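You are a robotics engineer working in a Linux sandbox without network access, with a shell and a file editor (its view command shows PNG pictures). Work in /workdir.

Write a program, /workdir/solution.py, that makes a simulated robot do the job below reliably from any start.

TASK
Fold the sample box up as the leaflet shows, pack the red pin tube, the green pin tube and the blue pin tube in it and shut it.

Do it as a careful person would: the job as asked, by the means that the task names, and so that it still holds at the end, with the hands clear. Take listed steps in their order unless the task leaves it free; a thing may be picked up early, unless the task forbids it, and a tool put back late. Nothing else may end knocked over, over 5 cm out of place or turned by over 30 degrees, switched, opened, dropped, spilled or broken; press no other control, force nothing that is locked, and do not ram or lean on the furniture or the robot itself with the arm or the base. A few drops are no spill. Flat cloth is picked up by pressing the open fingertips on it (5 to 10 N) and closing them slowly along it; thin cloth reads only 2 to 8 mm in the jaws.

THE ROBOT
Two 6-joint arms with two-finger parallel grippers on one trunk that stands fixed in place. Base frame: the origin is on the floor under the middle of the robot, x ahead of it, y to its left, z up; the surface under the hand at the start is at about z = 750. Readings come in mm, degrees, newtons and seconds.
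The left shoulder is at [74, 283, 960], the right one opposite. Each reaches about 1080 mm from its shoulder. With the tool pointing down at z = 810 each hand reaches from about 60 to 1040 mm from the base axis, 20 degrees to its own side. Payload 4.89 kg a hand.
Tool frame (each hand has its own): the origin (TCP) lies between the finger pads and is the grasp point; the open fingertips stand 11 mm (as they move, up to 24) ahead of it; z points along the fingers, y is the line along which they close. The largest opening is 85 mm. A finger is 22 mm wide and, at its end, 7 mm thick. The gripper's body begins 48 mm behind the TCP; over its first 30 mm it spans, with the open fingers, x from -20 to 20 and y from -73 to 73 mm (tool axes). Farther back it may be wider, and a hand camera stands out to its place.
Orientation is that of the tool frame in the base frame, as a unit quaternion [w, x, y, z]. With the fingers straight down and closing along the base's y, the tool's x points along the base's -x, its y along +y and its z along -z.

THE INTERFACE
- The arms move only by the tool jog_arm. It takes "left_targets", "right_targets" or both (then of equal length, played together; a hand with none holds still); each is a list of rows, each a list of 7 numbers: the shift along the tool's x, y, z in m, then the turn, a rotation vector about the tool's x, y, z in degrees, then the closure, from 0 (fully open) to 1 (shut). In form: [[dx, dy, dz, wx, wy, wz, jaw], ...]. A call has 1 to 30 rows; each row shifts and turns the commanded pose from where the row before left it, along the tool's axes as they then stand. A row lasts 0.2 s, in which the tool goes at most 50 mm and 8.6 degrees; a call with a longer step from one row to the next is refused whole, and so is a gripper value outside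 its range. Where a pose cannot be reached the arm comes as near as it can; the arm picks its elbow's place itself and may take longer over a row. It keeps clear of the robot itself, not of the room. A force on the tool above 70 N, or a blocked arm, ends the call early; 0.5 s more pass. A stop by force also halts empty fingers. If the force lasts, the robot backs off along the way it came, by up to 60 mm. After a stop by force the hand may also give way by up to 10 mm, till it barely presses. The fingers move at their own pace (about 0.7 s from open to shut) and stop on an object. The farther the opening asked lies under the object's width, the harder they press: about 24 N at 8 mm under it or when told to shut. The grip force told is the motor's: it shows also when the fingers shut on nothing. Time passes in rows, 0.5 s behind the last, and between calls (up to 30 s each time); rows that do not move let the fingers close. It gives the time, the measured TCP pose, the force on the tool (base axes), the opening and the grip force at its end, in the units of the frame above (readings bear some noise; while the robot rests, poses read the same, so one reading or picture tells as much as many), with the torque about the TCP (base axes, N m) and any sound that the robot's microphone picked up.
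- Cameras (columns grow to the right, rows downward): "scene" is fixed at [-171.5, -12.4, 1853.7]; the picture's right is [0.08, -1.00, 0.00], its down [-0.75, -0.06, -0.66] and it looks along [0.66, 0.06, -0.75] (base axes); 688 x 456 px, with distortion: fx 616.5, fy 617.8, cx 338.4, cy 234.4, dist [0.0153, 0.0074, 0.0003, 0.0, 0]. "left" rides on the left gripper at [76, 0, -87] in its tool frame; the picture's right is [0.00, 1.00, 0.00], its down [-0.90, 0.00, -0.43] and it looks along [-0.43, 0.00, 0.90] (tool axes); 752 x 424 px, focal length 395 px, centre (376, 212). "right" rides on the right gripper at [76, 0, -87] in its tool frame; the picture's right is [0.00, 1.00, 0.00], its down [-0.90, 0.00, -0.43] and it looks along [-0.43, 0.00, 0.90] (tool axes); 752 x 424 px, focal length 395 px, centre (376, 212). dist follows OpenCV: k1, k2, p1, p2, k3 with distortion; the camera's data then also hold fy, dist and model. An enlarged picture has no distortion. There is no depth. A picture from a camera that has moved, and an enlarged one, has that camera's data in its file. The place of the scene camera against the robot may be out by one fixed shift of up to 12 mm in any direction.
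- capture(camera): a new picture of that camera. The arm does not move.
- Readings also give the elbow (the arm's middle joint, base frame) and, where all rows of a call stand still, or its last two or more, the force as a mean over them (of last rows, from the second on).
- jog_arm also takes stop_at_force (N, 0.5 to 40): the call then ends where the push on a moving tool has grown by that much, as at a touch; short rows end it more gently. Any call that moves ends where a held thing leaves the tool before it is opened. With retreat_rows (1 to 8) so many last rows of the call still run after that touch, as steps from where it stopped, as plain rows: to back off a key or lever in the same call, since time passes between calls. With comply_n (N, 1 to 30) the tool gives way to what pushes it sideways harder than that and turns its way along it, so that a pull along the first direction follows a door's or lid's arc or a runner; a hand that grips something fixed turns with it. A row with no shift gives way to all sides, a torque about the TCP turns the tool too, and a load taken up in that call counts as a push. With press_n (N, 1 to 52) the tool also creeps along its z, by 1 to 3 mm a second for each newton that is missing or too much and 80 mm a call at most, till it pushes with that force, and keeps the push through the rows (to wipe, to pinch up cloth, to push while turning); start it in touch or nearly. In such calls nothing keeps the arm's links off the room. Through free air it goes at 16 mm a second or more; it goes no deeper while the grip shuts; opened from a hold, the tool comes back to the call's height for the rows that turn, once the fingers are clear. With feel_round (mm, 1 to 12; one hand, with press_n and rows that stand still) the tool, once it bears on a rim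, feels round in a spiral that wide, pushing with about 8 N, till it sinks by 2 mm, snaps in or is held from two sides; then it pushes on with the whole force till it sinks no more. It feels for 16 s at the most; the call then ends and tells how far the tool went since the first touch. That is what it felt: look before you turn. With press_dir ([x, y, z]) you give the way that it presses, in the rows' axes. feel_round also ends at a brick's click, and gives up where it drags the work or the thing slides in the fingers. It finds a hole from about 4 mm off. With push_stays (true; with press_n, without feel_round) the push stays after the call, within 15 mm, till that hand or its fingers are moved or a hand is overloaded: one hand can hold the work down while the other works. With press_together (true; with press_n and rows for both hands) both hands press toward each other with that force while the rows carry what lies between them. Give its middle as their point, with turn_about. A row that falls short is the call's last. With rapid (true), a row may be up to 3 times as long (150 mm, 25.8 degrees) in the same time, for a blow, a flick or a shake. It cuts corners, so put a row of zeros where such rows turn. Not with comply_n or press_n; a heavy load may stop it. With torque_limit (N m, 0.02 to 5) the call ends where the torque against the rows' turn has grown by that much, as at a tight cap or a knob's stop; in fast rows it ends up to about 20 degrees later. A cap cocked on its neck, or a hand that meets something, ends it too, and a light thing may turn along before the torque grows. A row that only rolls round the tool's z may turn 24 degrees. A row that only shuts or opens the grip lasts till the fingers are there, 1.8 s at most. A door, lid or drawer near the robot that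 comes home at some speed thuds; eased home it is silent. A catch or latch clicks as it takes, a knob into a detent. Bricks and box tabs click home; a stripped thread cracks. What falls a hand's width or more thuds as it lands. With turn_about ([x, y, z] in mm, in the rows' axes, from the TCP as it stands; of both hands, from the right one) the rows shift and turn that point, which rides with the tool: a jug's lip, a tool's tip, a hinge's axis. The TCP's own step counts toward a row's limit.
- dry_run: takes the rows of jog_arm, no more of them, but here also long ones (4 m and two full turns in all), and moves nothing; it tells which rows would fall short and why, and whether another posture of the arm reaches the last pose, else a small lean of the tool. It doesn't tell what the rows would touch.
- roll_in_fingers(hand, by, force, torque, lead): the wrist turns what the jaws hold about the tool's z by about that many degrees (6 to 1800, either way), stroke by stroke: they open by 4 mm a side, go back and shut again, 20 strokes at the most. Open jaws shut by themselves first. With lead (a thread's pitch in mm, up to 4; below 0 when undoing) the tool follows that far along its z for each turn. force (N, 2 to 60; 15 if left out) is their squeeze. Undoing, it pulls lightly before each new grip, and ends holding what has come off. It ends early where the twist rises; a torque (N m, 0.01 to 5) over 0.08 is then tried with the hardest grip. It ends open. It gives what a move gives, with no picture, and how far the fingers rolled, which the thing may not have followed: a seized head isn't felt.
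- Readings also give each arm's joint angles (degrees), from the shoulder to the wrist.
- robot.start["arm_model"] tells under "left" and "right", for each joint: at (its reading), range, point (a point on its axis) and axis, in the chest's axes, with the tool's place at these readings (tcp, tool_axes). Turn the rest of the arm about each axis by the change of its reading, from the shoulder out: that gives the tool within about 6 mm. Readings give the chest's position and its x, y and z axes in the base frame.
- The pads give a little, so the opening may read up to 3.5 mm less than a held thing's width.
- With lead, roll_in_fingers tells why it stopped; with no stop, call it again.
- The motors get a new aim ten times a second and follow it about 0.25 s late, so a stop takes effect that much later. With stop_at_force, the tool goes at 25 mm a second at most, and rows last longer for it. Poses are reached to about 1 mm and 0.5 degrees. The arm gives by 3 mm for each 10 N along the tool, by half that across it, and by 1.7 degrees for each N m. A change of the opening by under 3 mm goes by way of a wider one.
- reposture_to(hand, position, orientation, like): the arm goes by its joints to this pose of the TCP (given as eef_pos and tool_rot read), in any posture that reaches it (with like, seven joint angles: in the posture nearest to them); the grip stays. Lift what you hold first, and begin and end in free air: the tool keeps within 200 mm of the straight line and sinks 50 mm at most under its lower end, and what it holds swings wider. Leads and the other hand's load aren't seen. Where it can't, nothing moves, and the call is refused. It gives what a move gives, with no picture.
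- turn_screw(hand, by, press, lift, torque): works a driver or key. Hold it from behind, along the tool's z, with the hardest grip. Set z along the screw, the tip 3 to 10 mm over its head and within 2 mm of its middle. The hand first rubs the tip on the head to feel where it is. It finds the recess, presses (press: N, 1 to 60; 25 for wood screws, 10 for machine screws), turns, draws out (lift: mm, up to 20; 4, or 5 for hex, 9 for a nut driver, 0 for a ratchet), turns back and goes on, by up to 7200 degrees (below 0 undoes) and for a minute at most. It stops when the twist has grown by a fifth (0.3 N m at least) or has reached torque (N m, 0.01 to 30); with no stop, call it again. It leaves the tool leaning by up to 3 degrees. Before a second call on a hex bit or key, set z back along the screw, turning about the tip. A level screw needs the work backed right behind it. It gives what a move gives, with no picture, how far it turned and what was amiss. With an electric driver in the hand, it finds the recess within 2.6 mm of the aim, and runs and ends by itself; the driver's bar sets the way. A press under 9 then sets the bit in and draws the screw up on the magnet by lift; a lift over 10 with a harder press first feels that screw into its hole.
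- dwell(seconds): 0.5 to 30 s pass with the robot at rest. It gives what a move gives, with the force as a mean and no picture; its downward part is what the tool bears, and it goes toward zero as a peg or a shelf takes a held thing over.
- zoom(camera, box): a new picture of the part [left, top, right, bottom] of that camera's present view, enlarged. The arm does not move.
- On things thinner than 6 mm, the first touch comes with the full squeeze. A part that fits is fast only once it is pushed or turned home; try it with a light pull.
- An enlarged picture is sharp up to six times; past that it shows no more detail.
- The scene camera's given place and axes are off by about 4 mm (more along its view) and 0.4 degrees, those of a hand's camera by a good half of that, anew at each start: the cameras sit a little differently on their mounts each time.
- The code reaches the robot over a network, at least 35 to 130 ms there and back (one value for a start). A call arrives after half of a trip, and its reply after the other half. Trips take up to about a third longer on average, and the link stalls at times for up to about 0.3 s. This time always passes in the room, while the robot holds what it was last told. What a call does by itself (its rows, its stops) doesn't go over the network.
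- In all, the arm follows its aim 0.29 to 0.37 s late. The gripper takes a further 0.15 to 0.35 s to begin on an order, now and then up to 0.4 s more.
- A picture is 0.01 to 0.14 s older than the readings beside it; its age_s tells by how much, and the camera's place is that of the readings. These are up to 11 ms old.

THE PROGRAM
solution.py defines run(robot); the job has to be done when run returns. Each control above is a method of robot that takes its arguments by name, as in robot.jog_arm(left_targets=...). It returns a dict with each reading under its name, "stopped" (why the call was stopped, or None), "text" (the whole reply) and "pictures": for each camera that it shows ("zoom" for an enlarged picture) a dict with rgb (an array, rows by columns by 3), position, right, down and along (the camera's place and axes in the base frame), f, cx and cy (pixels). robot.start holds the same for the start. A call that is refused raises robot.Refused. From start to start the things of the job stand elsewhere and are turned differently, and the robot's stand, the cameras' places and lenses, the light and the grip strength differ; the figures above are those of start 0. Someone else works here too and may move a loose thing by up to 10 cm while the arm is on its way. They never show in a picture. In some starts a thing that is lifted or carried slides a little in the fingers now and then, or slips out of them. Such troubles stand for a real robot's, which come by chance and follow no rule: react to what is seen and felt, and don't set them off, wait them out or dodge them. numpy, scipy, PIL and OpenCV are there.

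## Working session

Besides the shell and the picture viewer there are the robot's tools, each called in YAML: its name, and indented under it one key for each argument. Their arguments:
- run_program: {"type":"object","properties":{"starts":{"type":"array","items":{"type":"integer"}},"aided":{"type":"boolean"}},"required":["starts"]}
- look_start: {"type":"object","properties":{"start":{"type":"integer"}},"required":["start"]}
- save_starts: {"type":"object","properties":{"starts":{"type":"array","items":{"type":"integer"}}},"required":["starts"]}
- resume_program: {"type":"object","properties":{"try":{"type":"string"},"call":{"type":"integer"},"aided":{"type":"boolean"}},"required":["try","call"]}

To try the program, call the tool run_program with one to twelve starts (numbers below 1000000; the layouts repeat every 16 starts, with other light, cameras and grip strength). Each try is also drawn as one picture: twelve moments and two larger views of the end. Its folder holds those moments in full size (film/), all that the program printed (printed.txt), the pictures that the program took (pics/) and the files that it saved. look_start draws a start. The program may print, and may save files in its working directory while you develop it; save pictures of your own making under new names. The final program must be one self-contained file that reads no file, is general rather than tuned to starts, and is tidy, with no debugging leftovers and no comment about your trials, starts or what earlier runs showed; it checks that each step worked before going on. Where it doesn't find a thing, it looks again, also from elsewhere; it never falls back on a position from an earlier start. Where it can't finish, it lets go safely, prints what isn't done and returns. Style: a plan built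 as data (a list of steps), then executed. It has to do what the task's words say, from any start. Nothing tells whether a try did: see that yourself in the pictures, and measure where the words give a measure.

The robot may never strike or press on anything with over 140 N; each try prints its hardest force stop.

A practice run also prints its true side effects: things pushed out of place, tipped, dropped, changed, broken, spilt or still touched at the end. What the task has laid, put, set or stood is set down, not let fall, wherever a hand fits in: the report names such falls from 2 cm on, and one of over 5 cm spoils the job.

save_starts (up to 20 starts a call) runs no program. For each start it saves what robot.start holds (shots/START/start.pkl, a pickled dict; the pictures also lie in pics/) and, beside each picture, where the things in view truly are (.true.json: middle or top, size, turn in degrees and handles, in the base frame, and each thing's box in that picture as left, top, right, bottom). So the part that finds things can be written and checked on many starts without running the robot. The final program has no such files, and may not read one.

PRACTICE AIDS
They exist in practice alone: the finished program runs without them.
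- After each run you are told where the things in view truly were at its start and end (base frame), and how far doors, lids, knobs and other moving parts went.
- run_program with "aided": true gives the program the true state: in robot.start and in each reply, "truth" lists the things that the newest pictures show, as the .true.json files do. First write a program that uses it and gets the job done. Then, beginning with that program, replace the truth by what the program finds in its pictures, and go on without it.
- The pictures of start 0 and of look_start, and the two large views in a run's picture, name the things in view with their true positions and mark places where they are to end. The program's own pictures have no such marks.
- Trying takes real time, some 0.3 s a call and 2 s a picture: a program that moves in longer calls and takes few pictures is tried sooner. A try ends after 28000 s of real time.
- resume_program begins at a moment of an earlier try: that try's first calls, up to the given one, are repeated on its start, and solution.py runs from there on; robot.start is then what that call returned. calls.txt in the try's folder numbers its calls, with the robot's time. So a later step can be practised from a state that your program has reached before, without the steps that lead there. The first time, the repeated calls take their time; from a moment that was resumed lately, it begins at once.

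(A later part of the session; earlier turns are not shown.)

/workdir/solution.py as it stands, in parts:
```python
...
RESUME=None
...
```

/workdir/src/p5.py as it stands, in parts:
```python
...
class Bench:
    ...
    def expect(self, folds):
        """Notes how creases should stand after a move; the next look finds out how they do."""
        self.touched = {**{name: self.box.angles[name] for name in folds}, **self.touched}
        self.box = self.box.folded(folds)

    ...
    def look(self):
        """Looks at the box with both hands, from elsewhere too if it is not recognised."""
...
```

run_program:
  starts: [1012,2021,5014,10007,31418,77771,100012,250013,500014,640015,777778,999987]

```text
start 1012: the program ran to its end; ended at 1072 s after 519 calls; force stops 0; side effects: none; picture: runs/066_start1012/film.png
truly, at the start (base frame, mm): sample box middle [830.0, 74.0, 751.0], turned 42.0 degrees; red pin tube middle [544.0, -13.0, 760.0], turned -76.0 degrees; sample box inside top [829.0, 75.0, 753.0], turned 42.0 degrees; green pin tube middle [695.0, -208.0, 760.0], turned 88.0 degrees; blue pin tube middle [659.0, -96.0, 760.0], turned -127.0 degrees; sample box lid flap middle [688.0, 232.0, 751.0], turned to 0.0 degrees (shut 90.0, open 0.0); sample box lid middle [732.0, 182.0, 751.0], turned to -0.0 degrees (shut 90.0, open 0.0); sample box left lid wing middle [652.0, 113.0, 751.0], turned to 0.0 degrees (shut 90.0, open 0.0); sample box right lid wing middle [809.0, 255.0, 751.0], turned to 0.0 degrees (shut 90.0, open 0.0); sample box back wall middle [779.0, 130.0, 751.0], turned to -0.0 degrees (shut 90.0, open 0.0); sample box left back ear middle [694.0, 52.0, 751.0], turned to 0.0 degrees (shut 90.0, open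 0.0); sample box right back ear middle [866.0, 206.0, 751.0], turned to 0.0 degrees (shut 90.0, open 0.0); sample box left side middle [744.0, -4.0, 751.0], turned to 0.0 degrees (shut 90.0, open 0.0); sample box left front ear middle [795.0, -61.0, 751.0], turned to 0.0 degrees (shut 90.0, open 0.0); sample box right side middle [916.0, 151.0, 751.0], turned to 0.0 degrees (shut 90.0, open 0.0); sample box front wall middle [881.0, 17.0, 751.0], turned to -0.0 degrees (shut 90.0, open 0.0)
truly, at the end (base frame, mm): sample box middle [690.0, 132.0, 751.0], turned -46.0 degrees; red pin tube middle [508.0, -35.0, 760.0], turned -45.0 degrees; sample box inside top [691.0, 134.0, 753.0], turned -46.0 degrees; green pin tube middle [695.0, -208.0, 760.0], turned 88.0 degrees; blue pin tube middle [575.0, -170.0, 760.0], turned -45.0 degrees; sample box left side middle [622.0, 203.0, 771.0], turned to 86.4 degrees (shut 90.0, open 0.0); sample box left back ear middle [675.0, 223.0, 772.0], turned to 93.0 degrees (shut 90.0, open 0.0); sample box left front ear middle [597.0, 147.0, 772.0], turned to 80.6 degrees (shut 90.0, open 0.0); sample box left lid wing middle [724.0, 312.0, 752.0], turned to -0.0 degrees (shut 90.0, open 0.0)
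truly, parts that move: sample box lid flap turns from 90 (shut) to 0 (open) degrees: 0 at the start, 0 to 0 on the way, -0 at the end; sample box lid turns from 90 (shut) to 0 (open) degrees: -0 at the start, -0.1 to -0 on the way, -0.1 at the end; sample box left lid wing turns from 90 (shut) to 0 (open) degrees: 0 at the start, 0 to 0 on the way, -0 at the end; sample box right lid wing turns from 90 (shut) to 0 (open) degrees: 0 at the start, 0 to 0.1 on the way, 0 at the end; sample box back wall turns from 90 (shut) to 0 (open) degrees: -0 at the start, -0 to 0.3 on the way, 0.1 at the end; sample box left back ear turns from 90 (shut) to 0 (open) degrees: 0 at the start, -24.7 to 167.6 on the way, 93 at the end; sample box right back ear turns from 90 (shut) to 0 (open) degrees: 0 at the start, -14.5 to 167.1 on the way, 92.5 at the end; sample box left side turns from 90 (shut) to 0 (open) degrees: 0 at the start, 0 to 144.7 on the way, 86.4 at the end

start 2021: the program ran to its end; ended at 1424 s after 682 calls; force stops 0; side effects: none; picture: runs/066_start2021/film.png
truly, at the start (base frame, mm): sample box middle [696.0, 151.0, 751.0], turned -46.0 degrees; red pin tube middle [465.0, 55.0, 760.0], turned -128.0 degrees; sample box inside top [698.0, 152.0, 753.0], turned -46.0 degrees; green pin tube middle [546.0, -125.0, 760.0], turned 149.0 degrees; blue pin tube middle [572.0, -50.0, 760.0], turned -54.0 degrees; sample box left front ear middle [561.0, 181.0, 751.0], turned to 0.0 degrees (shut 90.0, open 0.0); sample box left side middle [616.0, 234.0, 751.0], turned to 0.0 degrees (shut 90.0, open 0.0); sample box right front ear middle [721.0, 14.0, 751.0], turned to 0.0 degrees (shut 90.0, open 0.0); sample box inner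 wall middle [610.0, 68.0, 751.0], turned to 0.0 degrees (shut 90.0, open 0.0); sample box left back ear middle [671.0, 286.0, 751.0], turned to 0.0 degrees (shut 90.0, open 0.0); sample box wall top middle [625.0, 83.0, 751.0], turned to -0.0 degrees (shut 90.0, open 0.0); leaflet middle [906.0, -77.0, 883.0], turned -134.0 degrees; sample box front wall middle [642.0, 98.0, 751.0], turned to -0.0 degrees (shut 90.0, open 0.0); sample box right side middle [776.0, 67.0, 751.0], turned to 0.0 degrees (shut 90.0, open 0.0); sample box left lid wing middle [731.0, 330.0, 751.0], turned to 0.0 degrees (shut 90.0, open 0.0); sample box back wall middle [751.0, 203.0, 751.0], turned to -0.0 degrees (shut 90.0, open 0.0)
truly, at the end (base frame, mm): sample box middle [570.0, 82.0, 751.0], turned -44.0 degrees; sample box inside top [572.0, 83.0, 753.0], turned -44.0 degrees; sample box left lid wing middle [509.0, 149.0, 777.0], turned to 94.3 degrees (shut 90.0, open 0.0); sample box left side middle [501.0, 150.0, 771.0], turned to 89.1 degrees (shut 90.0, open 0.0)
truly, parts that move: sample box left front ear turns from 90 (shut) to 0 (open) degrees: 0 at the start, -23.1 to 149.3 on the way, 89.5 at the end; sample box left side turns from 90 (shut) to 0 (open) degrees: 0 at the start, 0 to 144 on the way, 89.1 at the end; sample box right front ear turns from 90 (shut) to 0 (open) degrees: 0 at the start, -18.2 to 152.6 on the way, 89.5 at the end; sample box inner wall turns from 90 (shut) to 0 (open) degrees: 0 at the start, 0 to 123.7 on the way, 91.7 at the end; sample box left back ear turns from 90 (shut) to 0 (open) degrees: 0 at the start, -23.1 to 165.4 on the way, 89.2 at the end; sample box wall top turns from 90 (shut) to 0 (open) degrees: -0 at the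 start, -0 to 89.1 on the way, 87.2 at the end; sample box front wall turns from 90 (shut) to 0 (open) degrees: -0 at the start, -0 to 90.7 on the way, 89.2 at the end; sample box right side turns from 90 (shut) to 0 (open) degrees: 0 at the start, 0 to 142.2 on the way, 89.1 at the end

start 5014: the program ran to its end; ended at 1525 s after 772 calls; force stops 0; side effects: none; picture: runs/066_start5014/film.png
truly, at the start (base frame, mm): sample box middle [774.0, 155.0, 751.0], turned -142.0 degrees; red pin tube middle [482.0, -51.0, 760.0], turned 75.0 degrees; sample box inside top [775.0, 154.0, 753.0], turned -142.0 degrees; green pin tube middle [610.0, -60.0, 760.0], turned -143.0 degrees; blue pin tube middle [736.0, -171.0, 760.0], turned -150.0 degrees; sample box right front ear middle [636.0, 146.0, 751.0], turned to 0.0 degrees (shut 90.0, open 0.0); sample box inner wall middle [701.0, 250.0, 751.0], turned to 0.0 degrees (shut 90.0, open 0.0); sample box wall top middle [714.0, 233.0, 751.0], turned to -0.0 degrees (shut 90.0, open 0.0); sample box right side middle [682.0, 85.0, 751.0], turned to 0.0 degrees (shut 90.0, open 0.0); sample box front wall middle [728.0, 215.0, 751.0], turned to -0.0 degrees (shut 90.0, open 0.0); sample box right back ear middle [728.0, 25.0, 751.0], turned to 0.0 degrees (shut 90.0, open 0.0); sample box right lid wing middle [781.0, -27.0, 751.0], turned to 0.0 degrees (shut 90.0, open 0.0); sample box left front ear middle [819.0, 286.0, 751.0], turned to 0.0 degrees (shut 90.0, open 0.0); sample box back wall middle [820.0, 95.0, 751.0], turned to -0.0 degrees (shut 90.0, open 0.0)
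truly, at the end (base frame, mm): sample box middle [609.0, -35.0, 751.0], turned -45.0 degrees; sample box inside top [610.0, -33.0, 753.0], turned -45.0 degrees
truly, parts that move: sample box right front ear turns from 90 (shut) to 0 (open) degrees: 0 at the start, -22.9 to 149.2 on the way, 89.5 at the end; sample box inner wall turns from 90 (shut) to 0 (open) degrees: 0 at the start, 0 to 124.1 on the way, 95.8 at the end; sample box wall top turns from 90 (shut) to 0 (open) degrees: -0 at the start, -0.9 to 87.1 on the way, 83 at the end; sample box right side turns from 90 (shut) to 0 (open) degrees: 0 at the start, 0 to 144 on the way, 89.1 at the end; sample box front wall turns from 90 (shut) to 0 (open) degrees: -0 at the start, -0.1 to 90.7 on the way, 89.2 at the end; sample box right back ear turns from 90 (shut) to 0 (open) degrees: 0 at the start, -22.8 to 165.4 on the way, 89.3 at the end; sample box right lid wing turns from 90 (shut) to 0 (open) degrees: 0 at the start, 0 to 168.9 on the way, 92.2 at the end; sample box left front ear turns from 90 (shut) to 0 (open) degrees: 0 at the start, -18.3 to 152.5 on the way, 89.5 at the end

start 10007: the program ran to its end; ended at 1605 s after 822 calls; force stops 0; side effects: none; picture: runs/066_start10007/film.png
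truly, at the start (base frame, mm): sample box middle [779.0, 189.0, 751.0], turned -141.0 degrees; red pin tube middle [476.0, 39.0, 760.0], turned -165.0 degrees; sample box inside top [780.0, 188.0, 753.0], turned -141.0 degrees; green pin tube middle [583.0, -50.0, 760.0], turned 16.0 degrees; blue pin tube middle [650.0, -162.0, 760.0], turned -142.0 degrees; sample box inner wall middle [704.0, 283.0, 751.0], turned to 0.0 degrees (shut 90.0, open 0.0); sample box wall top middle [718.0, 266.0, 751.0], turned to -0.0 degrees (shut 90.0, open 0.0); sample box front wall middle [732.0, 249.0, 751.0], turned to -0.0 degrees (shut 90.0, open 0.0); sample box right lid wing middle [790.0, 7.0, 751.0], turned to 0.0 degrees (shut 90.0, open 0.0); sample box right front ear middle [641.0, 177.0, 751.0], turned to 0.0 degrees (shut 90.0, open 0.0); sample box left front ear middle [821.0, 321.0, 751.0], turned to 0.0 degrees (shut 90.0, open 0.0); sample box right back ear middle [736.0, 59.0, 751.0], turned to 0.0 degrees (shut 90.0, open 0.0); leaflet middle [993.0, -73.0, 883.0], turned -135.0 degrees; sample box right side middle [689.0, 117.0, 751.0], turned to 0.0 degrees (shut 90.0, open 0.0); sample box left side middle [870.0, 262.0, 751.0], turned to 0.0 degrees (shut 90.0, open 0.0); sample box lid flap middle [912.0, 23.0, 751.0], turned to 0.0 degrees (shut 90.0, open 0.0)
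truly, at the end (base frame, mm): sample box middle [591.0, 47.0, 751.0], turned -45.0 degrees; sample box inside top [592.0, 49.0, 753.0], turned -45.0 degrees; sample box left lid wing middle [530.0, 116.0, 774.0], turned to 94.5 degrees (shut 90.0, open 0.0); sample box left side middle [523.0, 116.0, 771.0], turned to 89.4 degrees (shut 90.0, open 0.0)
truly, parts that move: sample box inner wall turns from 90 (shut) to 0 (open) degrees: 0 at the start, 0 to 127.8 on the way, 93.9 at the end; sample box wall top turns from 90 (shut) to 0 (open) degrees: -0 at the start, -0.3 to 86.7 on the way, 85 at the end; sample box front wall turns from 90 (shut) to 0 (open) degrees: -0 at the start, -0 to 90.7 on the way, 89.2 at the end; sample box right lid wing turns from 90 (shut) to 0 (open) degrees: 0 at the start, 0 to 170.3 on the way, 94.4 at the end; sample box right front ear turns from 90 (shut) to 0 (open) degrees: 0 at the start, -20.8 to 151.3 on the way, 89.5 at the end; sample box left front ear turns from 90 (shut) to 0 (open) degrees: 0 at the start, -25.9 to 154.1 on the way, 89.5 at the end; sample box right back ear turns from 90 (shut) to 0 (open) degrees: 0 at the start, -20.7 to 160.1 on the way, 89.2 at the end; sample box right side turns from 90 (shut) to 0 (open) degrees: 0 at the start, 0 to 143.2 on the way, 89.4 at the end

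start 31418: the program ran to its end; ended at 1528 s after 742 calls; force stops 0; side effects: none; picture: runs/066_start31418/film.png
truly, at the start (base frame, mm): sample box middle [832.0, 193.0, 751.0], turned 125.0 degrees; red pin tube middle [439.0, -55.0, 760.0], turned -96.0 degrees; sample box inside top [831.0, 192.0, 753.0], turned 125.0 degrees; green pin tube middle [563.0, -91.0, 760.0], turned 65.0 degrees; blue pin tube middle [686.0, -136.0, 760.0], turned 73.0 degrees; sample box right back ear middle [704.0, 243.0, 751.0], turned to 0.0 degrees (shut 90.0, open 0.0); sample box right lid wing middle [650.0, 193.0, 751.0], turned to 0.0 degrees (shut 90.0, open 0.0); sample box right side middle [765.0, 287.0, 751.0], turned to 0.0 degrees (shut 90.0, open 0.0); sample box right front ear middle [828.0, 331.0, 751.0], turned to 0.0 degrees (shut 90.0, open 0.0); sample box back wall middle [771.0, 149.0, 751.0], turned to -0.0 degrees (shut 90.0, open 0.0); sample box lid middle [713.0, 108.0, 751.0], turned to -0.0 degrees (shut 90.0, open 0.0); leaflet middle [877.0, -191.0, 883.0], turned -134.0 degrees; sample box lid flap middle [659.0, 70.0, 751.0], turned to 0.0 degrees (shut 90.0, open 0.0); sample box front wall middle [894.0, 237.0, 751.0], turned to -0.0 degrees (shut 90.0, open 0.0)
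truly, at the end (base frame, mm): sample box middle [596.0, 52.0, 751.0], turned -43.0 degrees; sample box inside top [598.0, 53.0, 753.0], turned -43.0 degrees; sample box left lid wing middle [533.0, 117.0, 775.0], turned to 94.2 degrees (shut 90.0, open 0.0); sample box left back ear middle [578.0, 142.0, 771.0], turned to 89.2 degrees (shut 90.0, open 0.0); sample box left side middle [526.0, 118.0, 771.0], turned to 89.2 degrees (shut 90.0, open 0.0)
truly, parts that move: sample box right back ear turns from 90 (shut) to 0 (open) degrees: 0 at the start, -22.8 to 167.9 on the way, 89.2 at the end; sample box right lid wing turns from 90 (shut) to 0 (open) degrees: 0 at the start, 0 to 167.6 on the way, 92.9 at the end; sample box right side turns from 90 (shut) to 0 (open) degrees: 0 at the start, 0 to 143.9 on the way, 89.2 at the end; sample box right front ear turns from 90 (shut) to 0 (open) degrees: 0 at the start, -22.9 to 152.6 on the way, 89.5 at the end; sample box back wall turns from 90 (shut) to 0 (open) degrees: -0 at the start, -0.1 to 90.8 on the way, 86.7 at the end; sample box lid turns from 90 (shut) to 0 (open) degrees: -0 at the start, -0.2 to 94.3 on the way, 94.3 at the end; sample box lid flap turns from 90 (shut) to 0 (open) degrees: 0 at the start, 0 to 114 on the way, 85 at the end; sample box front wall turns from 90 (shut) to 0 (open) degrees: -0 at the start, -0 to 90.9 on the way, 89.2 at the end

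start 77771: the program ran to its end; ended at 1532 s after 726 calls; force stops 0; side effects: none; picture: runs/066_start77771/film.png
truly, at the start (base frame, mm): sample box middle [709.0, 164.0, 751.0], turned -62.0 degrees; red pin tube middle [387.0, -36.0, 760.0], turned -78.0 degrees; sample box inside top [710.0, 165.0, 753.0], turned -62.0 degrees; green pin tube middle [541.0, 5.0, 760.0], turned -25.0 degrees; blue pin tube middle [582.0, -193.0, 760.0], turned 128.0 degrees; sample box left side middle [655.0, 266.0, 751.0], turned to 0.0 degrees (shut 90.0, open 0.0); sample box left back ear middle [721.0, 301.0, 751.0], turned to 0.0 degrees (shut 90.0, open 0.0); sample box left front ear middle [587.0, 230.0, 751.0], turned to 0.0 degrees (shut 90.0, open 0.0); sample box left lid wing middle [791.0, 327.0, 751.0], turned to 0.0 degrees (shut 90.0, open 0.0); leaflet middle [857.0, -58.0, 883.0], turned -141.0 degrees; sample box back wall middle [776.0, 199.0, 751.0], turned to -0.0 degrees (shut 90.0, open 0.0); sample box front wall middle [642.0, 129.0, 751.0], turned to -0.0 degrees (shut 90.0, open 0.0); sample box wall top middle [622.0, 118.0, 751.0], turned to -0.0 degrees (shut 90.0, open 0.0); sample box right front ear middle [695.0, 26.0, 751.0], turned to 0.0 degrees (shut 90.0, open 0.0); sample box inner wall middle [602.0, 108.0, 751.0], turned to 0.0 degrees (shut 90.0, open 0.0); sample box lid middle [838.0, 232.0, 751.0], turned to -0.0 degrees (shut 90.0, open 0.0)
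truly, at the end (base frame, mm): sample box middle [540.0, 103.0, 751.0], turned -50.0 degrees; sample box inside top [541.0, 104.0, 753.0], turned -50.0 degrees; sample box left lid wing middle [485.0, 176.0, 773.0], turned to 94.1 degrees (shut 90.0, open 0.0); sample box left side middle [478.0, 177.0, 771.0], turned to 90.6 degrees (shut 90.0, open 0.0); sample box lid middle [545.0, 108.0, 787.0], turned to 96.2 degrees (shut 90.0, open 0.0); sample box back wall middle [584.0, 140.0, 771.0], turned to 86.9 degrees (shut 90.0, open 0.0); sample box wall top middle [499.0, 69.0, 790.0], turned to 85.3 degrees (shut 90.0, open 0.0)
truly, parts that move: sample box left side turns from 90 (shut) to 0 (open) degrees: 0 at the start, 0 to 145.6 on the way, 90.6 at the end; sample box left back ear turns from 90 (shut) to 0 (open) degrees: 0 at the start, -27.3 to 167.5 on the way, 89.3 at the end; sample box left front ear turns from 90 (shut) to 0 (open) degrees: 0 at the start, -27.4 to 154.7 on the way, 89.5 at the end; sample box left lid wing turns from 90 (shut) to 0 (open) degrees: 0 at the start, 0 to 170.5 on the way, 94.1 at the end; sample box back wall turns from 90 (shut) to 0 (open) degrees: -0 at the start, -0.2 to 86.9 on the way, 86.9 at the end; sample box front wall turns from 90 (shut) to 0 (open) degrees: -0 at the start, -0.1 to 90.7 on the way, 89.2 at the end; sample box wall top turns from 90 (shut) to 0 (open) degrees: -0 at the start, -0 to 89.6 on the way, 85.3 at the end; sample box right front ear turns from 90 (shut) to 0 (open) degrees: 0 at the start, -19.5 to 151 on the way, 89.5 at the end

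start 100012: the program ran to its end; ended at 1566 s after 808 calls; force stops 0; side effects: none; picture: runs/066_start100012/film.png
truly, at the start (base frame, mm): sample box middle [848.0, 16.0, 751.0], turned 55.0 degrees; red pin tube middle [555.0, -78.0, 760.0], turned -167.0 degrees; sample box inside top [847.0, 17.0, 753.0], turned 55.0 degrees; green pin tube middle [656.0, -109.0, 760.0], turned -126.0 degrees; blue pin tube middle [741.0, -221.0, 760.0], turned -38.0 degrees; sample box lid flap middle [674.0, 138.0, 751.0], turned to 0.0 degrees (shut 90.0, open 0.0); sample box lid middle [729.0, 100.0, 751.0], turned to -0.0 degrees (shut 90.0, open 0.0); sample box right lid wing middle [787.0, 188.0, 751.0], turned to 0.0 degrees (shut 90.0, open 0.0); sample box left lid wing middle [666.0, 15.0, 751.0], turned to 0.0 degrees (shut 90.0, open 0.0); sample box left back ear middle [721.0, -36.0, 751.0], turned to 0.0 degrees (shut 90.0, open 0.0); sample box back wall middle [786.0, 59.0, 751.0], turned to -0.0 degrees (shut 90.0, open 0.0); sample box right back ear middle [853.0, 153.0, 751.0], turned to 0.0 degrees (shut 90.0, open 0.0); sample box left side middle [782.0, -79.0, 751.0], turned to 0.0 degrees (shut 90.0, open 0.0); sample box left front ear middle [845.0, -123.0, 751.0], turned to 0.0 degrees (shut 90.0, open 0.0)
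truly, at the end (base frame, mm): sample box inside top [628.0, -118.0, 753.0], turned -42.0 degrees; sample box wall top middle [591.0, -159.0, 790.0], turned to 86.7 degrees (shut 90.0, open 0.0); sample box front wall middle [589.0, -161.0, 771.0], turned to 89.2 degrees (shut 90.0, open 0.0); sample box inner wall middle [594.0, -156.0, 771.0], turned to 92.2 degrees (shut 90.0, open 0.0); sample box lid flap middle [597.0, -152.0, 772.0], turned to 84.4 degrees (shut 90.0, open 0.0)
truly, parts that move: sample box lid flap turns from 90 (shut) to 0 (open) degrees: 0 at the start, 0 to 116.5 on the way, 84.4 at the end; sample box lid turns from 90 (shut) to 0 (open) degrees: -0 at the start, -0.1 to 94.9 on the way, 94.9 at the end; sample box right lid wing turns from 90 (shut) to 0 (open) degrees: 0 at the start, 0 to 169.2 on the way, 92.7 at the end; sample box left lid wing turns from 90 (shut) to 0 (open) degrees: 0 at the start, 0 to 167.5 on the way, 92.1 at the end; sample box left back ear turns from 90 (shut) to 0 (open) degrees: 0 at the start, -11.2 to 165.8 on the way, 89.2 at the end; sample box back wall turns from 90 (shut) to 0 (open) degrees: -0 at the start, -0.2 to 90.8 on the way, 86.8 at the end; sample box right back ear turns from 90 (shut) to 0 (open) degrees: 0 at the start, -20.1 to 168.1 on the way, 89.2 at the end; sample box left side turns from 90 (shut) to 0 (open) degrees: 0 at the start, 0 to 139.5 on the way, 89.4 at the end

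start 250013: the program ran to its end; ended at 1563 s after 725 calls; force stops 0; side effects: none; picture: runs/066_start250013/film.png
truly, at the start (base frame, mm): sample box middle [786.0, 118.0, 751.0], turned -46.0 degrees; red pin tube middle [379.0, -60.0, 760.0], turned -57.0 degrees; sample box inside top [787.0, 119.0, 753.0], turned -46.0 degrees; green pin tube middle [484.0, 50.0, 760.0], turned 45.0 degrees; blue pin tube middle [565.0, -147.0, 760.0], turned 120.0 degrees; sample box left front ear middle [651.0, 147.0, 751.0], turned to 0.0 degrees (shut 90.0, open 0.0); sample box left side middle [705.0, 201.0, 751.0], turned to 0.0 degrees (shut 90.0, open 0.0); leaflet middle [922.0, -73.0, 883.0], turned -135.0 degrees; sample box inner wall middle [700.0, 34.0, 751.0], turned to 0.0 degrees (shut 90.0, open 0.0); sample box left back ear middle [759.0, 253.0, 751.0], turned to 0.0 degrees (shut 90.0, open 0.0); sample box right front ear middle [812.0, -18.0, 751.0], turned to 0.0 degrees (shut 90.0, open 0.0); sample box wall top middle [716.0, 50.0, 751.0], turned to -0.0 degrees (shut 90.0, open 0.0); sample box front wall middle [732.0, 65.0, 751.0], turned to -0.0 degrees (shut 90.0, open 0.0); sample box left lid wing middle [819.0, 298.0, 751.0], turned to 0.0 degrees (shut 90.0, open 0.0); sample box back wall middle [840.0, 171.0, 751.0], turned to -0.0 degrees (shut 90.0, open 0.0); sample box right side middle [867.0, 35.0, 751.0], turned to 0.0 degrees (shut 90.0, open 0.0)
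truly, at the end (base frame, mm): sample box middle [589.0, 56.0, 751.0], turned -44.0 degrees; sample box inside top [590.0, 57.0, 753.0], turned -44.0 degrees; sample box left lid wing middle [527.0, 122.0, 776.0], turned to 93.8 degrees (shut 90.0, open 0.0); sample box left side middle [520.0, 123.0, 771.0], turned to 89.3 degrees (shut 90.0, open 0.0)
truly, parts that move: sample box left front ear turns from 90 (shut) to 0 (open) degrees: 0 at the start, -24.6 to 149.9 on the way, 89.5 at the end; sample box left side turns from 90 (shut) to 0 (open) degrees: 0 at the start, 0 to 144.6 on the way, 89.3 at the end; sample box inner wall turns from 90 (shut) to 0 (open) degrees: 0 at the start, 0 to 125.7 on the way, 93.4 at the end; sample box left back ear turns from 90 (shut) to 0 (open) degrees: 0 at the start, -24.6 to 165.5 on the way, 89.2 at the end; sample box right front ear turns from 90 (shut) to 0 (open) degrees: 0 at the start, -12.2 to 154 on the way, 89.5 at the end; sample box wall top turns from 90 (shut) to 0 (open) degrees: -0 at the start, -0 to 87.8 on the way, 85.5 at the end; sample box front wall turns from 90 (shut) to 0 (open) degrees: -0 at the start, -0 to 90.8 on the way, 89.2 at the end; sample box left lid wing turns from 90 (shut) to 0 (open) degrees: 0 at the start, 0 to 168.8 on the way, 93.8 at the end

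start 500014: the program ran to its end; ended at 1590 s after 784 calls; force stops 0; side effects: none; picture: runs/066_start500014/film.png
truly, at the start (base frame, mm): sample box middle [718.0, 144.0, 751.0], turned -77.0 degrees; red pin tube middle [709.0, -174.0, 760.0], turned -52.0 degrees; sample box inside top [720.0, 144.0, 753.0], turned -77.0 degrees; green pin tube middle [752.0, -27.0, 760.0], turned 179.0 degrees; blue pin tube middle [904.0, -99.0, 760.0], turned -122.0 degrees; sample box left front ear middle [617.0, 239.0, 751.0], turned to 0.0 degrees (shut 90.0, open 0.0); sample box left side middle [692.0, 256.0, 751.0], turned to 0.0 degrees (shut 90.0, open 0.0); sample box right front ear middle [670.0, 14.0, 751.0], turned to 0.0 degrees (shut 90.0, open 0.0); sample box left back ear middle [765.0, 273.0, 751.0], turned to 0.0 degrees (shut 90.0, open 0.0); sample box right side middle [745.0, 31.0, 751.0], turned to 0.0 degrees (shut 90.0, open 0.0); sample box front wall middle [645.0, 126.0, 751.0], turned to -0.0 degrees (shut 90.0, open 0.0); sample box wall top middle [623.0, 121.0, 751.0], turned to -0.0 degrees (shut 90.0, open 0.0); sample box inner wall middle [601.0, 116.0, 751.0], turned to -0.0 degrees (shut 90.0, open 0.0); sample box left lid wing middle [839.0, 281.0, 751.0], turned to 0.0 degrees (shut 90.0, open 0.0); sample box back wall middle [792.0, 161.0, 751.0], turned to -0.0 degrees (shut 90.0, open 0.0); sample box right back ear middle [818.0, 49.0, 751.0], turned to 0.0 degrees (shut 90.0, open 0.0)
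truly, at the end (base frame, mm): sample box middle [683.0, -27.0, 751.0], turned 2.0 degrees; sample box inside top [683.0, -25.0, 753.0], turned 2.0 degrees
truly, parts that move: sample box left front ear turns from 90 (shut) to 0 (open) degrees: 0 at the start, -22.9 to 153.5 on the way, 89.5 at the end; sample box left side turns from 90 (shut) to 0 (open) degrees: 0 at the start, 0 to 144 on the way, 89.3 at the end; sample box right front ear turns from 90 (shut) to 0 (open) degrees: 0 at the start, -19.6 to 149.6 on the way, 89.5 at the end; sample box left back ear turns from 90 (shut) to 0 (open) degrees: 0 at the start, -22.9 to 166 on the way, 89.2 at the end; sample box right side turns from 90 (shut) to 0 (open) degrees: 0 at the start, 0 to 142.7 on the way, 89.3 at the end; sample box front wall turns from 90 (shut) to 0 (open) degrees: -0 at the start, -0.1 to 90.8 on the way, 89.2 at the end; sample box wall top turns from 90 (shut) to 0 (open) degrees: -0 at the start, -0 to 86.8 on the way, 84 at the end; sample box inner wall turns from 90 (shut) to 0 (open) degrees: -0 at the start, -0 to 124 on the way, 94.9 at the end

start 640015: the program ran to its end; ended at 1565 s after 760 calls; force stops 0; side effects: none; picture: runs/066_start640015/film.png
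truly, at the start (base frame, mm): sample box middle [775.0, 149.0, 751.0], turned 172.0 degrees; red pin tube middle [469.0, 25.0, 760.0], turned 87.0 degrees; sample box inside top [775.0, 147.0, 753.0], turned 172.0 degrees; green pin tube middle [625.0, -206.0, 760.0], turned -75.0 degrees; blue pin tube middle [514.0, -59.0, 760.0], turned -131.0 degrees; sample box right front ear middle [671.0, 241.0, 751.0], turned to 0.0 degrees (shut 90.0, open 0.0); sample box right side middle [661.0, 165.0, 751.0], turned to 0.0 degrees (shut 90.0, open 0.0); sample box right back ear middle [651.0, 90.0, 751.0], turned to 0.0 degrees (shut 90.0, open 0.0); sample box lid flap middle [746.0, -61.0, 751.0], turned to 0.0 degrees (shut 90.0, open 0.0); sample box right lid wing middle [650.0, 16.0, 751.0], turned to 0.0 degrees (shut 90.0, open 0.0); sample box front wall middle [786.0, 224.0, 751.0], turned to -0.0 degrees (shut 90.0, open 0.0); sample box wall top middle [789.0, 246.0, 751.0], turned to -0.0 degrees (shut 90.0, open 0.0); sample box inner wall middle [792.0, 268.0, 751.0], turned to 0.0 degrees (shut 90.0, open 0.0); sample box lid middle [755.0, 4.0, 751.0], turned to -0.0 degrees (shut 90.0, open 0.0); sample box back wall middle [765.0, 74.0, 751.0], turned to -0.0 degrees (shut 90.0, open 0.0); sample box left lid wing middle [859.0, -13.0, 751.0], turned to 0.0 degrees (shut 90.0, open 0.0)
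truly, at the end (base frame, mm): sample box middle [592.0, 40.0, 751.0], turned -45.0 degrees; sample box inside top [593.0, 41.0, 753.0], turned -45.0 degrees; sample box left side middle [524.0, 108.0, 771.0], turned to 89.7 degrees (shut 90.0, open 0.0); sample box left lid wing middle [531.0, 108.0, 773.0], turned to 94.1 degrees (shut 90.0, open 0.0)
truly, parts that move: sample box right front ear turns from 90 (shut) to 0 (open) degrees: 0 at the start, -22.5 to 156.5 on the way, 89.5 at the end; sample box right side turns from 90 (shut) to 0 (open) degrees: 0 at the start, 0 to 143.8 on the way, 89.7 at the end; sample box right back ear turns from 90 (shut) to 0 (open) degrees: 0 at the start, -22.5 to 164.6 on the way, 89.6 at the end; sample box lid flap turns from 90 (shut) to 0 (open) degrees: 0 at the start, 0 to 107.8 on the way, 83.2 at the end; sample box right lid wing turns from 90 (shut) to 0 (open) degrees: 0 at the start, 0 to 169.2 on the way, 93.1 at the end; sample box front wall turns from 90 (shut) to 0 (open) degrees: -0 at the start, -0.1 to 90.8 on the way, 89.2 at the end; sample box wall top turns from 90 (shut) to 0 (open) degrees: -0 at the start, -0 to 85.3 on the way, 83.9 at the end; sample box inner wall turns from 90 (shut) to 0 (open) degrees: 0 at the start, 0 to 124.1 on the way, 94.9 at the end

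start 777778: the program ran to its end; ended at 1580 s after 797 calls; force stops 0; side effects: none; picture: runs/066_start777778/film.png
truly, at the start (base frame, mm): sample box middle [774.0, 191.0, 751.0], turned -92.0 degrees; red pin tube middle [644.0, -185.0, 760.0], turned -102.0 degrees; sample box inside top [776.0, 191.0, 753.0], turned -92.0 degrees; green pin tube middle [721.0, -77.0, 760.0], turned -87.0 degrees; blue pin tube middle [833.0, -149.0, 760.0], turned 14.0 degrees; sample box inner wall middle [654.0, 195.0, 751.0], turned to 0.0 degrees (shut 90.0, open 0.0); sample box left front ear middle [701.0, 309.0, 751.0], turned to 0.0 degrees (shut 90.0, open 0.0); sample box wall top middle [676.0, 194.0, 751.0], turned to -0.0 degrees (shut 90.0, open 0.0); sample box front wall middle [698.0, 194.0, 751.0], turned to -0.0 degrees (shut 90.0, open 0.0); sample box left side middle [778.0, 307.0, 751.0], turned to 0.0 degrees (shut 90.0, open 0.0); sample box right front ear middle [693.0, 78.0, 751.0], turned to 0.0 degrees (shut 90.0, open 0.0); sample box left back ear middle [853.0, 304.0, 751.0], turned to 0.0 degrees (shut 90.0, open 0.0); sample box back wall middle [850.0, 189.0, 751.0], turned to -0.0 degrees (shut 90.0, open 0.0); sample box right side middle [770.0, 76.0, 751.0], turned to 0.0 degrees (shut 90.0, open 0.0); sample box right back ear middle [845.0, 73.0, 751.0], turned to 0.0 degrees (shut 90.0, open 0.0); sample box left lid wing middle [926.0, 292.0, 751.0], turned to 0.0 degrees (shut 90.0, open 0.0)
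truly, at the end (base frame, mm): sample box middle [698.0, -41.0, 751.0], turned -1.0 degrees; sample box inside top [698.0, -39.0, 753.0], turned -1.0 degrees
truly, parts that move: sample box inner wall turns from 90 (shut) to 0 (open) degrees: 0 at the start, 0 to 124 on the way, 95.9 at the end; sample box left front ear turns from 90 (shut) to 0 (open) degrees: 0 at the start, -14.6 to 150 on the way, 89.5 at the end; sample box wall top turns from 90 (shut) to 0 (open) degrees: -0 at the start, -0.2 to 87.6 on the way, 83 at the end; sample box front wall turns from 90 (shut) to 0 (open) degrees: -0 at the start, -0 to 90.8 on the way, 89.2 at the end; sample box left side turns from 90 (shut) to 0 (open) degrees: 0 at the start, 0 to 141.1 on the way, 89.4 at the end; sample box right front ear turns from 90 (shut) to 0 (open) degrees: 0 at the start, -24 to 153.7 on the way, 89.5 at the end; sample box left back ear turns from 90 (shut) to 0 (open) degrees: 0 at the start, -14.6 to 164.7 on the way, 89.2 at the end; sample box back wall turns from 90 (shut) to 0 (open) degrees: -0 at the start, -0.3 to 90.7 on the way, 86.7 at the end

start 999987: the program ran to its end; ended at 1501 s after 706 calls; force stops 0; side effects: none; picture: runs/066_start999987/film.png
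truly, at the start (base frame, mm): sample box middle [769.0, 234.0, 751.0], turned 62.0 degrees; red pin tube middle [628.0, -8.0, 760.0], turned 48.0 degrees; sample box inside top [767.0, 235.0, 753.0], turned 62.0 degrees; green pin tube middle [490.0, -59.0, 760.0], turned -59.0 degrees; blue pin tube middle [438.0, 95.0, 760.0], turned -150.0 degrees; sample box lid flap middle [582.0, 335.0, 751.0], turned to -0.0 degrees (shut 90.0, open 0.0); sample box left lid wing middle [588.0, 212.0, 751.0], turned to 0.0 degrees (shut 90.0, open 0.0); sample box lid middle [640.0, 304.0, 751.0], turned to -0.0 degrees (shut 90.0, open 0.0); sample box back wall middle [702.0, 270.0, 751.0], turned to -0.0 degrees (shut 90.0, open 0.0); sample box left back ear middle [648.0, 168.0, 751.0], turned to 0.0 degrees (shut 90.0, open 0.0); leaflet middle [827.0, -80.0, 883.0], turned -139.0 degrees; sample box right lid wing middle [689.0, 398.0, 751.0], turned to 0.0 degrees (shut 90.0, open 0.0); sample box right back ear middle [758.0, 371.0, 751.0], turned to 0.0 degrees (shut 90.0, open 0.0); sample box left side middle [714.0, 132.0, 751.0], turned to 0.0 degrees (shut 90.0, open 0.0); sample box right side middle [824.0, 335.0, 751.0], turned to 0.0 degrees (shut 90.0, open 0.0); sample box left front ear middle [781.0, 96.0, 751.0], turned to 0.0 degrees (shut 90.0, open 0.0)
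truly, at the end (base frame, mm): sample box middle [548.0, 113.0, 751.0], turned -49.0 degrees; sample box inside top [549.0, 114.0, 753.0], turned -49.0 degrees; sample box left lid wing middle [492.0, 185.0, 776.0], turned to 94.1 degrees (shut 90.0, open 0.0); sample box left side middle [484.0, 186.0, 771.0], turned to 89.3 degrees (shut 90.0, open 0.0); sample box lid middle [553.0, 118.0, 790.0], turned to 92.9 degrees (shut 90.0, open 0.0); sample box back wall middle [591.0, 151.0, 771.0], turned to 86.6 degrees (shut 90.0, open 0.0); sample box wall top middle [507.0, 78.0, 790.0], turned to 87.5 degrees (shut 90.0, open 0.0); sample box lid flap middle [514.0, 84.0, 775.0], turned to 86.1 degrees (shut 90.0, open 0.0)
truly, parts that move: sample box lid flap turns from 90 (shut) to 0 (open) degrees: -0 at the start, -0 to 116.8 on the way, 86.1 at the end; sample box left lid wing turns from 90 (shut) to 0 (open) degrees: 0 at the start, 0 to 169.9 on the way, 94.1 at the end; sample box lid turns from 90 (shut) to 0 (open) degrees: -0 at the start, -0.1 to 92.9 on the way, 92.9 at the end; sample box back wall turns from 90 (shut) to 0 (open) degrees: -0 at the start, -0.2 to 90.8 on the way, 86.6 at the end; sample box left back ear turns from 90 (shut) to 0 (open) degrees: 0 at the start, -21.6 to 166.5 on the way, 89.2 at the end; sample box right lid wing turns from 90 (shut) to 0 (open) degrees: 0 at the start, 0 to 168.7 on the way, 93.2 at the end; sample box right back ear turns from 90 (shut) to 0 (open) degrees: 0 at the start, -17.2 to 166.5 on the way, 89.2 at the end; sample box left side turns from 90 (shut) to 0 (open) degrees: 0 at the start, 0 to 143.5 on the way, 89.3 at the end
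```

```bash
cd /workdir/dev; ./sm '066*'; python3 mg.py '066*'
```

```text
066_start100012 t1553 ok [90 bring tray within reac x2]
066_start10007 t1593 ok [95 bring tray within reac x2]
066_start1012 t1053 FAIL at stand the front wall up [60 first side x2] [137 bring tray within reac x2] [359 stand front wall x4]
066_start2021 t1415 ok 
066_start250013 t1554 ok [80 bring tray within reac x2]
066_start31418 t1520 ok [78 bring tray within reac x2]
066_start500014 t1581 ok [90 bring tray within reac x2]
066_start5014 t1516 ok [97 bring tray within reac x2]
066_start640015 t1554 ok [94 bring tray within reac x2]
066_start77771 t1524 ok 
066_start777778 t1567 ok [95 bring tray within reac x2]
066_start999987 t1493 ok [72 bring tray within reac x2]
('fold up the first side', 'LS') 84 84 84 86 87 87 87 87 88 88
('fold up the second side', 'LS') 84 84 84 86 86 87 87 87 87 88 88 90
('fold up the second side', 'RS') 86 86 86 86 87 87 87 87 87 87 87 88
('fold in the right front ear', 'RFE') 82 82 82 82 82 84 84 84 84 84 86 86
('fold in the right back ear', 'RBE') 90 90 92 92 92 92 93 94 94 94 94 96
('fold in the left front ear', 'LFE') 82 82 82 82 82 82 84 84 84 86 86 86
('fold in the left back ear', 'LBE') 90 90 90 90 90 92 92 92 92 92 94 94
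('straighten the left side', 'LS') 84 85 86 86 86 88 88 88 88 88 90 90
('straighten the right side', 'RS') 85 86 86 86 88 88 88 88 88 88 88 88
('stand the front', 'FW') 8 8 9 39 42 44 44 44 45 45 45 48 48 48
('roll the', 'FW+WT+IW') 263 265 267 267 267 268 268 268 268 269 269
('push in the right back ear', 'RBE') 92 92 94 94 96 96 96 96 96 96 96
('push in the left back ear', 'LBE') 90 90 90 90 90 90 92 92 94 94 94
('fold up the left wing', 'LW') 92 92 92 94 94 95 95 95 96 96 98
('fold up the right wing', 'RW') 94 94 94 96 96 96 96 96 98 98 98
('fold up the flap', 'F') 56 56 57 58 58 58 58 58 60 60 60
('raise the', 'BW') 28 28 33 34 38 38 44 44 46 46 46
('raise the', 'BW+L') 62 62 63 64 65 65 65 65 66 67 67
('raise the', 'F') 52 54 58 58 58 60 60 62 66 67 67
('shut the', 'BW+L') 180 180 181 181 182 182 182 182 183 183 183
('fold up the first side', 'RS') 87 87
```

```bash
cd /workdir/dev; ./l 066_start1012 "straighten the left"; ./l 066_start1012 "fold up the first" "fold up the second"; cat v9.py; ls ../runs/066_start1012/pics | grep png | tail -18 | tr '\n' ' '
```

```text
## 309 straighten the left side
 cast 50 left [39 -0 4] lean 0 15
 look 331 t709 [685.5 132.4 -45.3] RS80 RFE82 RBE94 LS86 LFE80 LBE92 cpu6.5
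## 331 straighten the right side
 cast 50 right [-39 -0 4] lean 120 15
 look 359 t768 [686.5 132.4 -45.3] RS86 RFE84 RBE93 LS86 LFE80 LBE92 cpu5.2
## 359 stand the front wall up
 cast 50 right [-0 15 4] lean 40 15
 look 390 t848 [688.7 132.3 -46 ] WT42 IW23 RS86 RFE84 RBE93 LS86 LFE80 LBE92 cpu6.3
 cast 50 right [0 15 4] lean 20 15
 dry 418 left hand would fall short: row 4, 5, 6, 7, 8, 9, 10, 11 (row 4: the arm would meet the other arm; short by 33.0 mm and 8.0 degrees; another posture o
 look 428 t911 [689 131.8 -46 ] FW8 WT6 IW45 RS86 RFE84 RBE93 LS86 LFE80 LBE92 cpu6.2
 cast 50 right [-0 15 4] lean 20 15
 look 467 t976 [690.3 132.2 -46.1] FW8 WT5 IW47 RS86 RFE84 RBE93 LS86 LFE80 LBE92 cpu8.3
 cast 50 right [0 15 4] lean 20 15
 look 511 t1053 [690.8 131.7 -46.1] FW9 WT-6 IW58 RS86 RFE84 RBE93 LS86 LFE80 LBE92 cpu6.8
 
## 60 fold up the first side
 cast 50 right [39 0 4] lean 20 15
 tube 65 blue [659.2 -98.3 750 ] 53 in box [-241.3 -13.4] None
 tube 81 blue [573.6 -171.9 750 ] 135 in box [-354.3 -11.1] None
 cast 50 right [39 0 4] lean 20 15
 look 111 t218 [831.1 72.7 41.8] cpu7.2
 cast 50 right [40 -0 4] lean 20 15
 look 137 t297 [833.8 73.7 42.5] LS87 LFE-11 LBE-11 cpu7.7
## 137 
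"""v9 RUN x y z half call... : crops round a point"""
import cv2,glob,sys,json,numpy as np
run=sys.argv[1]; P=np.array(sys.argv[2:5],float); half=float(sys.argv[5]); ims=[]
for c in sys.argv[6:]:
    f=glob.glob(f'/workdir/runs/{run}/pics/{int(c):03d}_*.png')[0]; j=json.load(open(f[:-3]+'json')); im=cv2.imread(f)
    d=P-j['position']; z=d@j['along']; u=j['f']*(d@j['right'])/z+j['cx']; v=j['f']*(d@j['down'])/z+j['cy']; sc=300/(j['f']*half/z)
    im=cv2.warpAffine(im,np.array([[sc,0,300-sc*u],[0,sc,225-sc*v]]),(600,450),flags=cv2.INTER_CUBIC); im=(255*(im/255.)**.8).astype(np.uint8)
    ims.append(cv2.putText(im,f.split('/')[-1],(3,14),0,.5,(0,255,255)))
n=2 if len(ims)<5 else 3
while len(ims)%n: ims.append(ims[0]*0)
cv2.imwrite('/workdir/dev/v.png',np.vstack([np.hstack(ims[i:i+n]) for i in range(0,len(ims),n)]))
357_left.png 374_left.png 375_right.png 385_right.png 403_left.png 404_right.png 414_right.png 436_left.png 437_right.png 451_right.png 476_left.png 477_right.png 492_right.png 516_left.png 517_right.png 532_right.png 561_left.png 562_right.png 
```

```bash
cd /workdir/dev; python3 v9.py 066_start1012 640 85 765 170 375 403 404 436 437 562; grep -n "jog_arm" ../runs/066_start1012/calls.txt | sed -n 1,2p | cut -c1-300; sed -n 365,380p ../runs/066_start1012/calls.txt | cut -c1-200; grep -h -A3 "## .* stand the front" ../runs/06[146]*/log.txt | grep look | awk '{for(i=1;i<=NF;i++) if ($i ~ /^(FW|WT|IW)/) printf "%s ", $i; printf "| "}'
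```

```text
3:3 4.1 s jog_arm
5:5 8.4 s jog_arm
365 788.8 s jog_arm
366 788.9 s dry_run
367 791.8 s jog_arm
368 791.9 s capture
369 792.0 s dry_run
370 796.6 s jog_arm
371 798.4 s jog_arm
372 800.9 s jog_arm
373 805.0 s jog_arm
374 807.8 s jog_arm
375 813.5 s jog_arm
376 817.7 s jog_arm
377 824.4 s jog_arm
378 829.0 s dwell
379 831.1 s jog_arm
380 831.2 s dry_run
FW42 WT10 IW39 | FW39 WT27 IW18 | FW42 WT24 IW18 | FW40 WT27 IW16 | FW42 WT24 IW18 | FW44 WT4 IW41 | FW44 WT8 IW39 | FW48 WT5 IW35 | FW36 WT24 IW27 | FW48 WT-5 IW45 | FW44 WT12 IW31 | FW46 IW43 | FW45 WT13 IW27 | FW42 WT12 IW35 | FW46 WT-7 IW53 | FW48 WT-3 IW45 | FW42 WT5 IW45 | FW45 WT10 IW31 | FW46 WT11 IW27 | FW40 WT7 IW41 | FW45 WT-2 IW47 | FW48 WT-3 IW43 | FW42 WT8 IW39 | FW48 WT3 IW35 | WT42 IW23 | FW45 WT7 IW35 | FW44 WT10 IW33 | FW45 WT10 IW33 | FW48 WT2 IW39 | FW44 WT9 IW39 | FW48 IW43 | FW45 WT5 IW37 | FW42 WT9 IW37 | FW44 WT16 IW25 | 
```

View /workdir/dev/v.png

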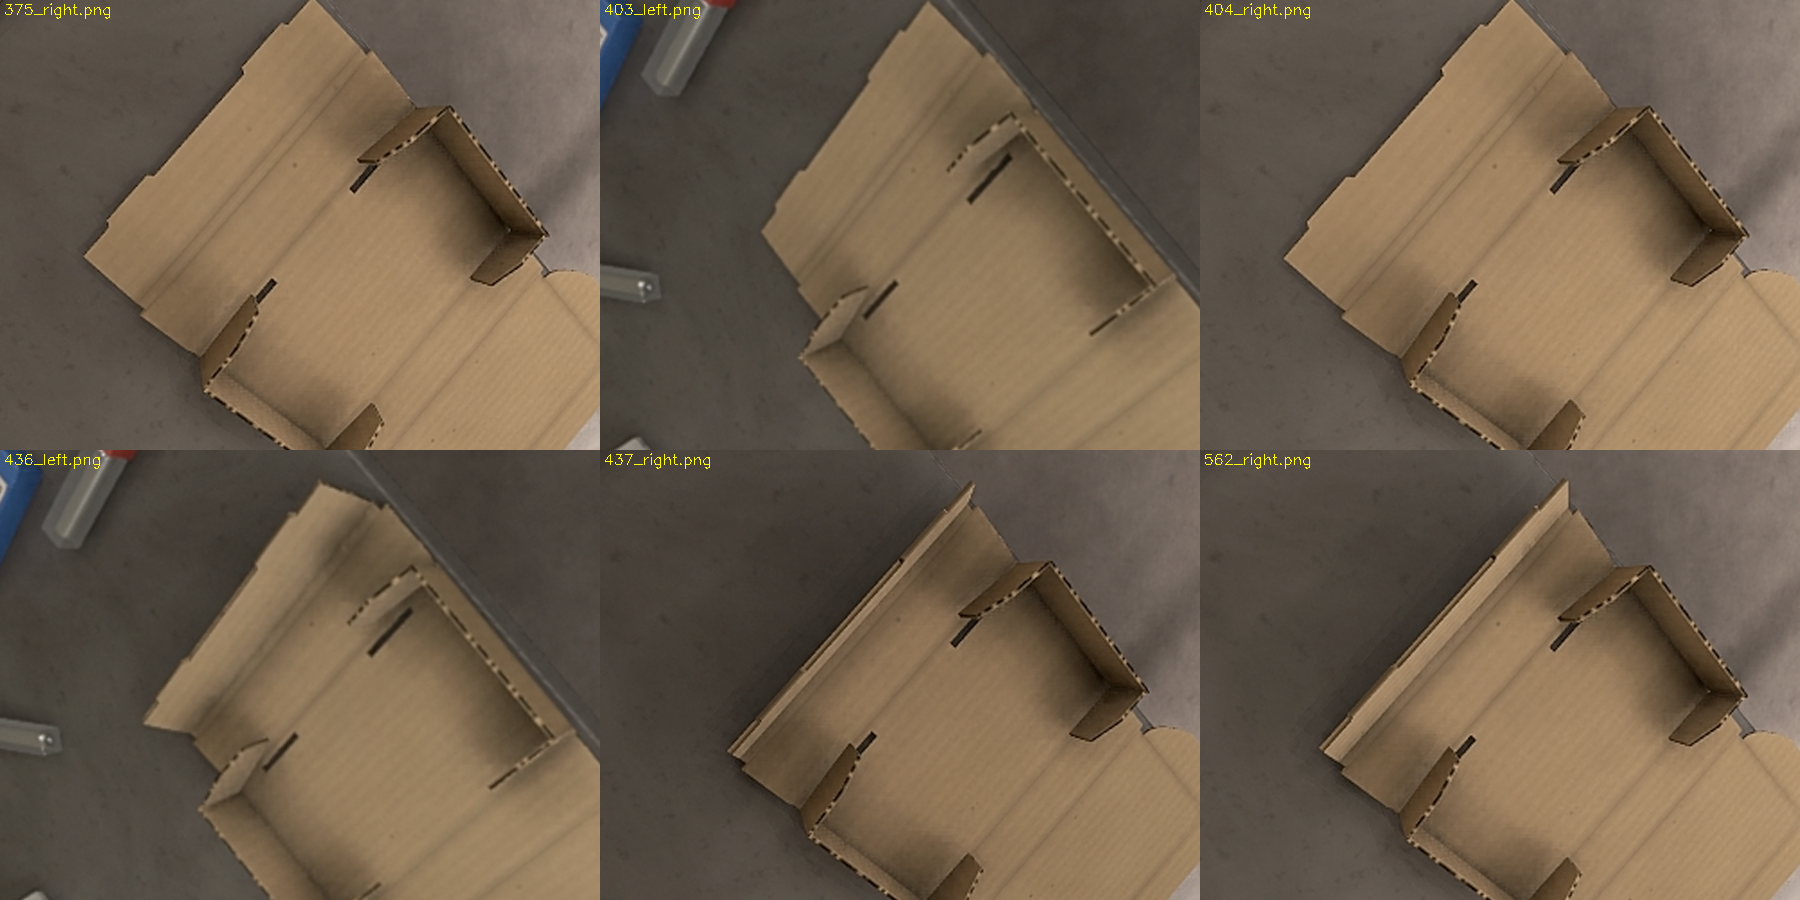

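```bash
cd /workdir/dev; cat > x6.py <<'EOF'

_c2=carry_out
def carry_out(job,step):
    if step.name==RESUME['step']:
        act=step.action
        def first(attempt):
            if attempt==0:
                job.expect({'front wall':8,'wall top':6,'inner wall':45}); job.look()
            act(attempt+2)
        step=step._replace(action=first,tries=1)
    return _c2(job,step)
EOF
./mk "resume=066_start1012:stand the" stop=roll peek=stand extra=x6.py
```

```text
066_start1012 call 359 stand the front wall up
```

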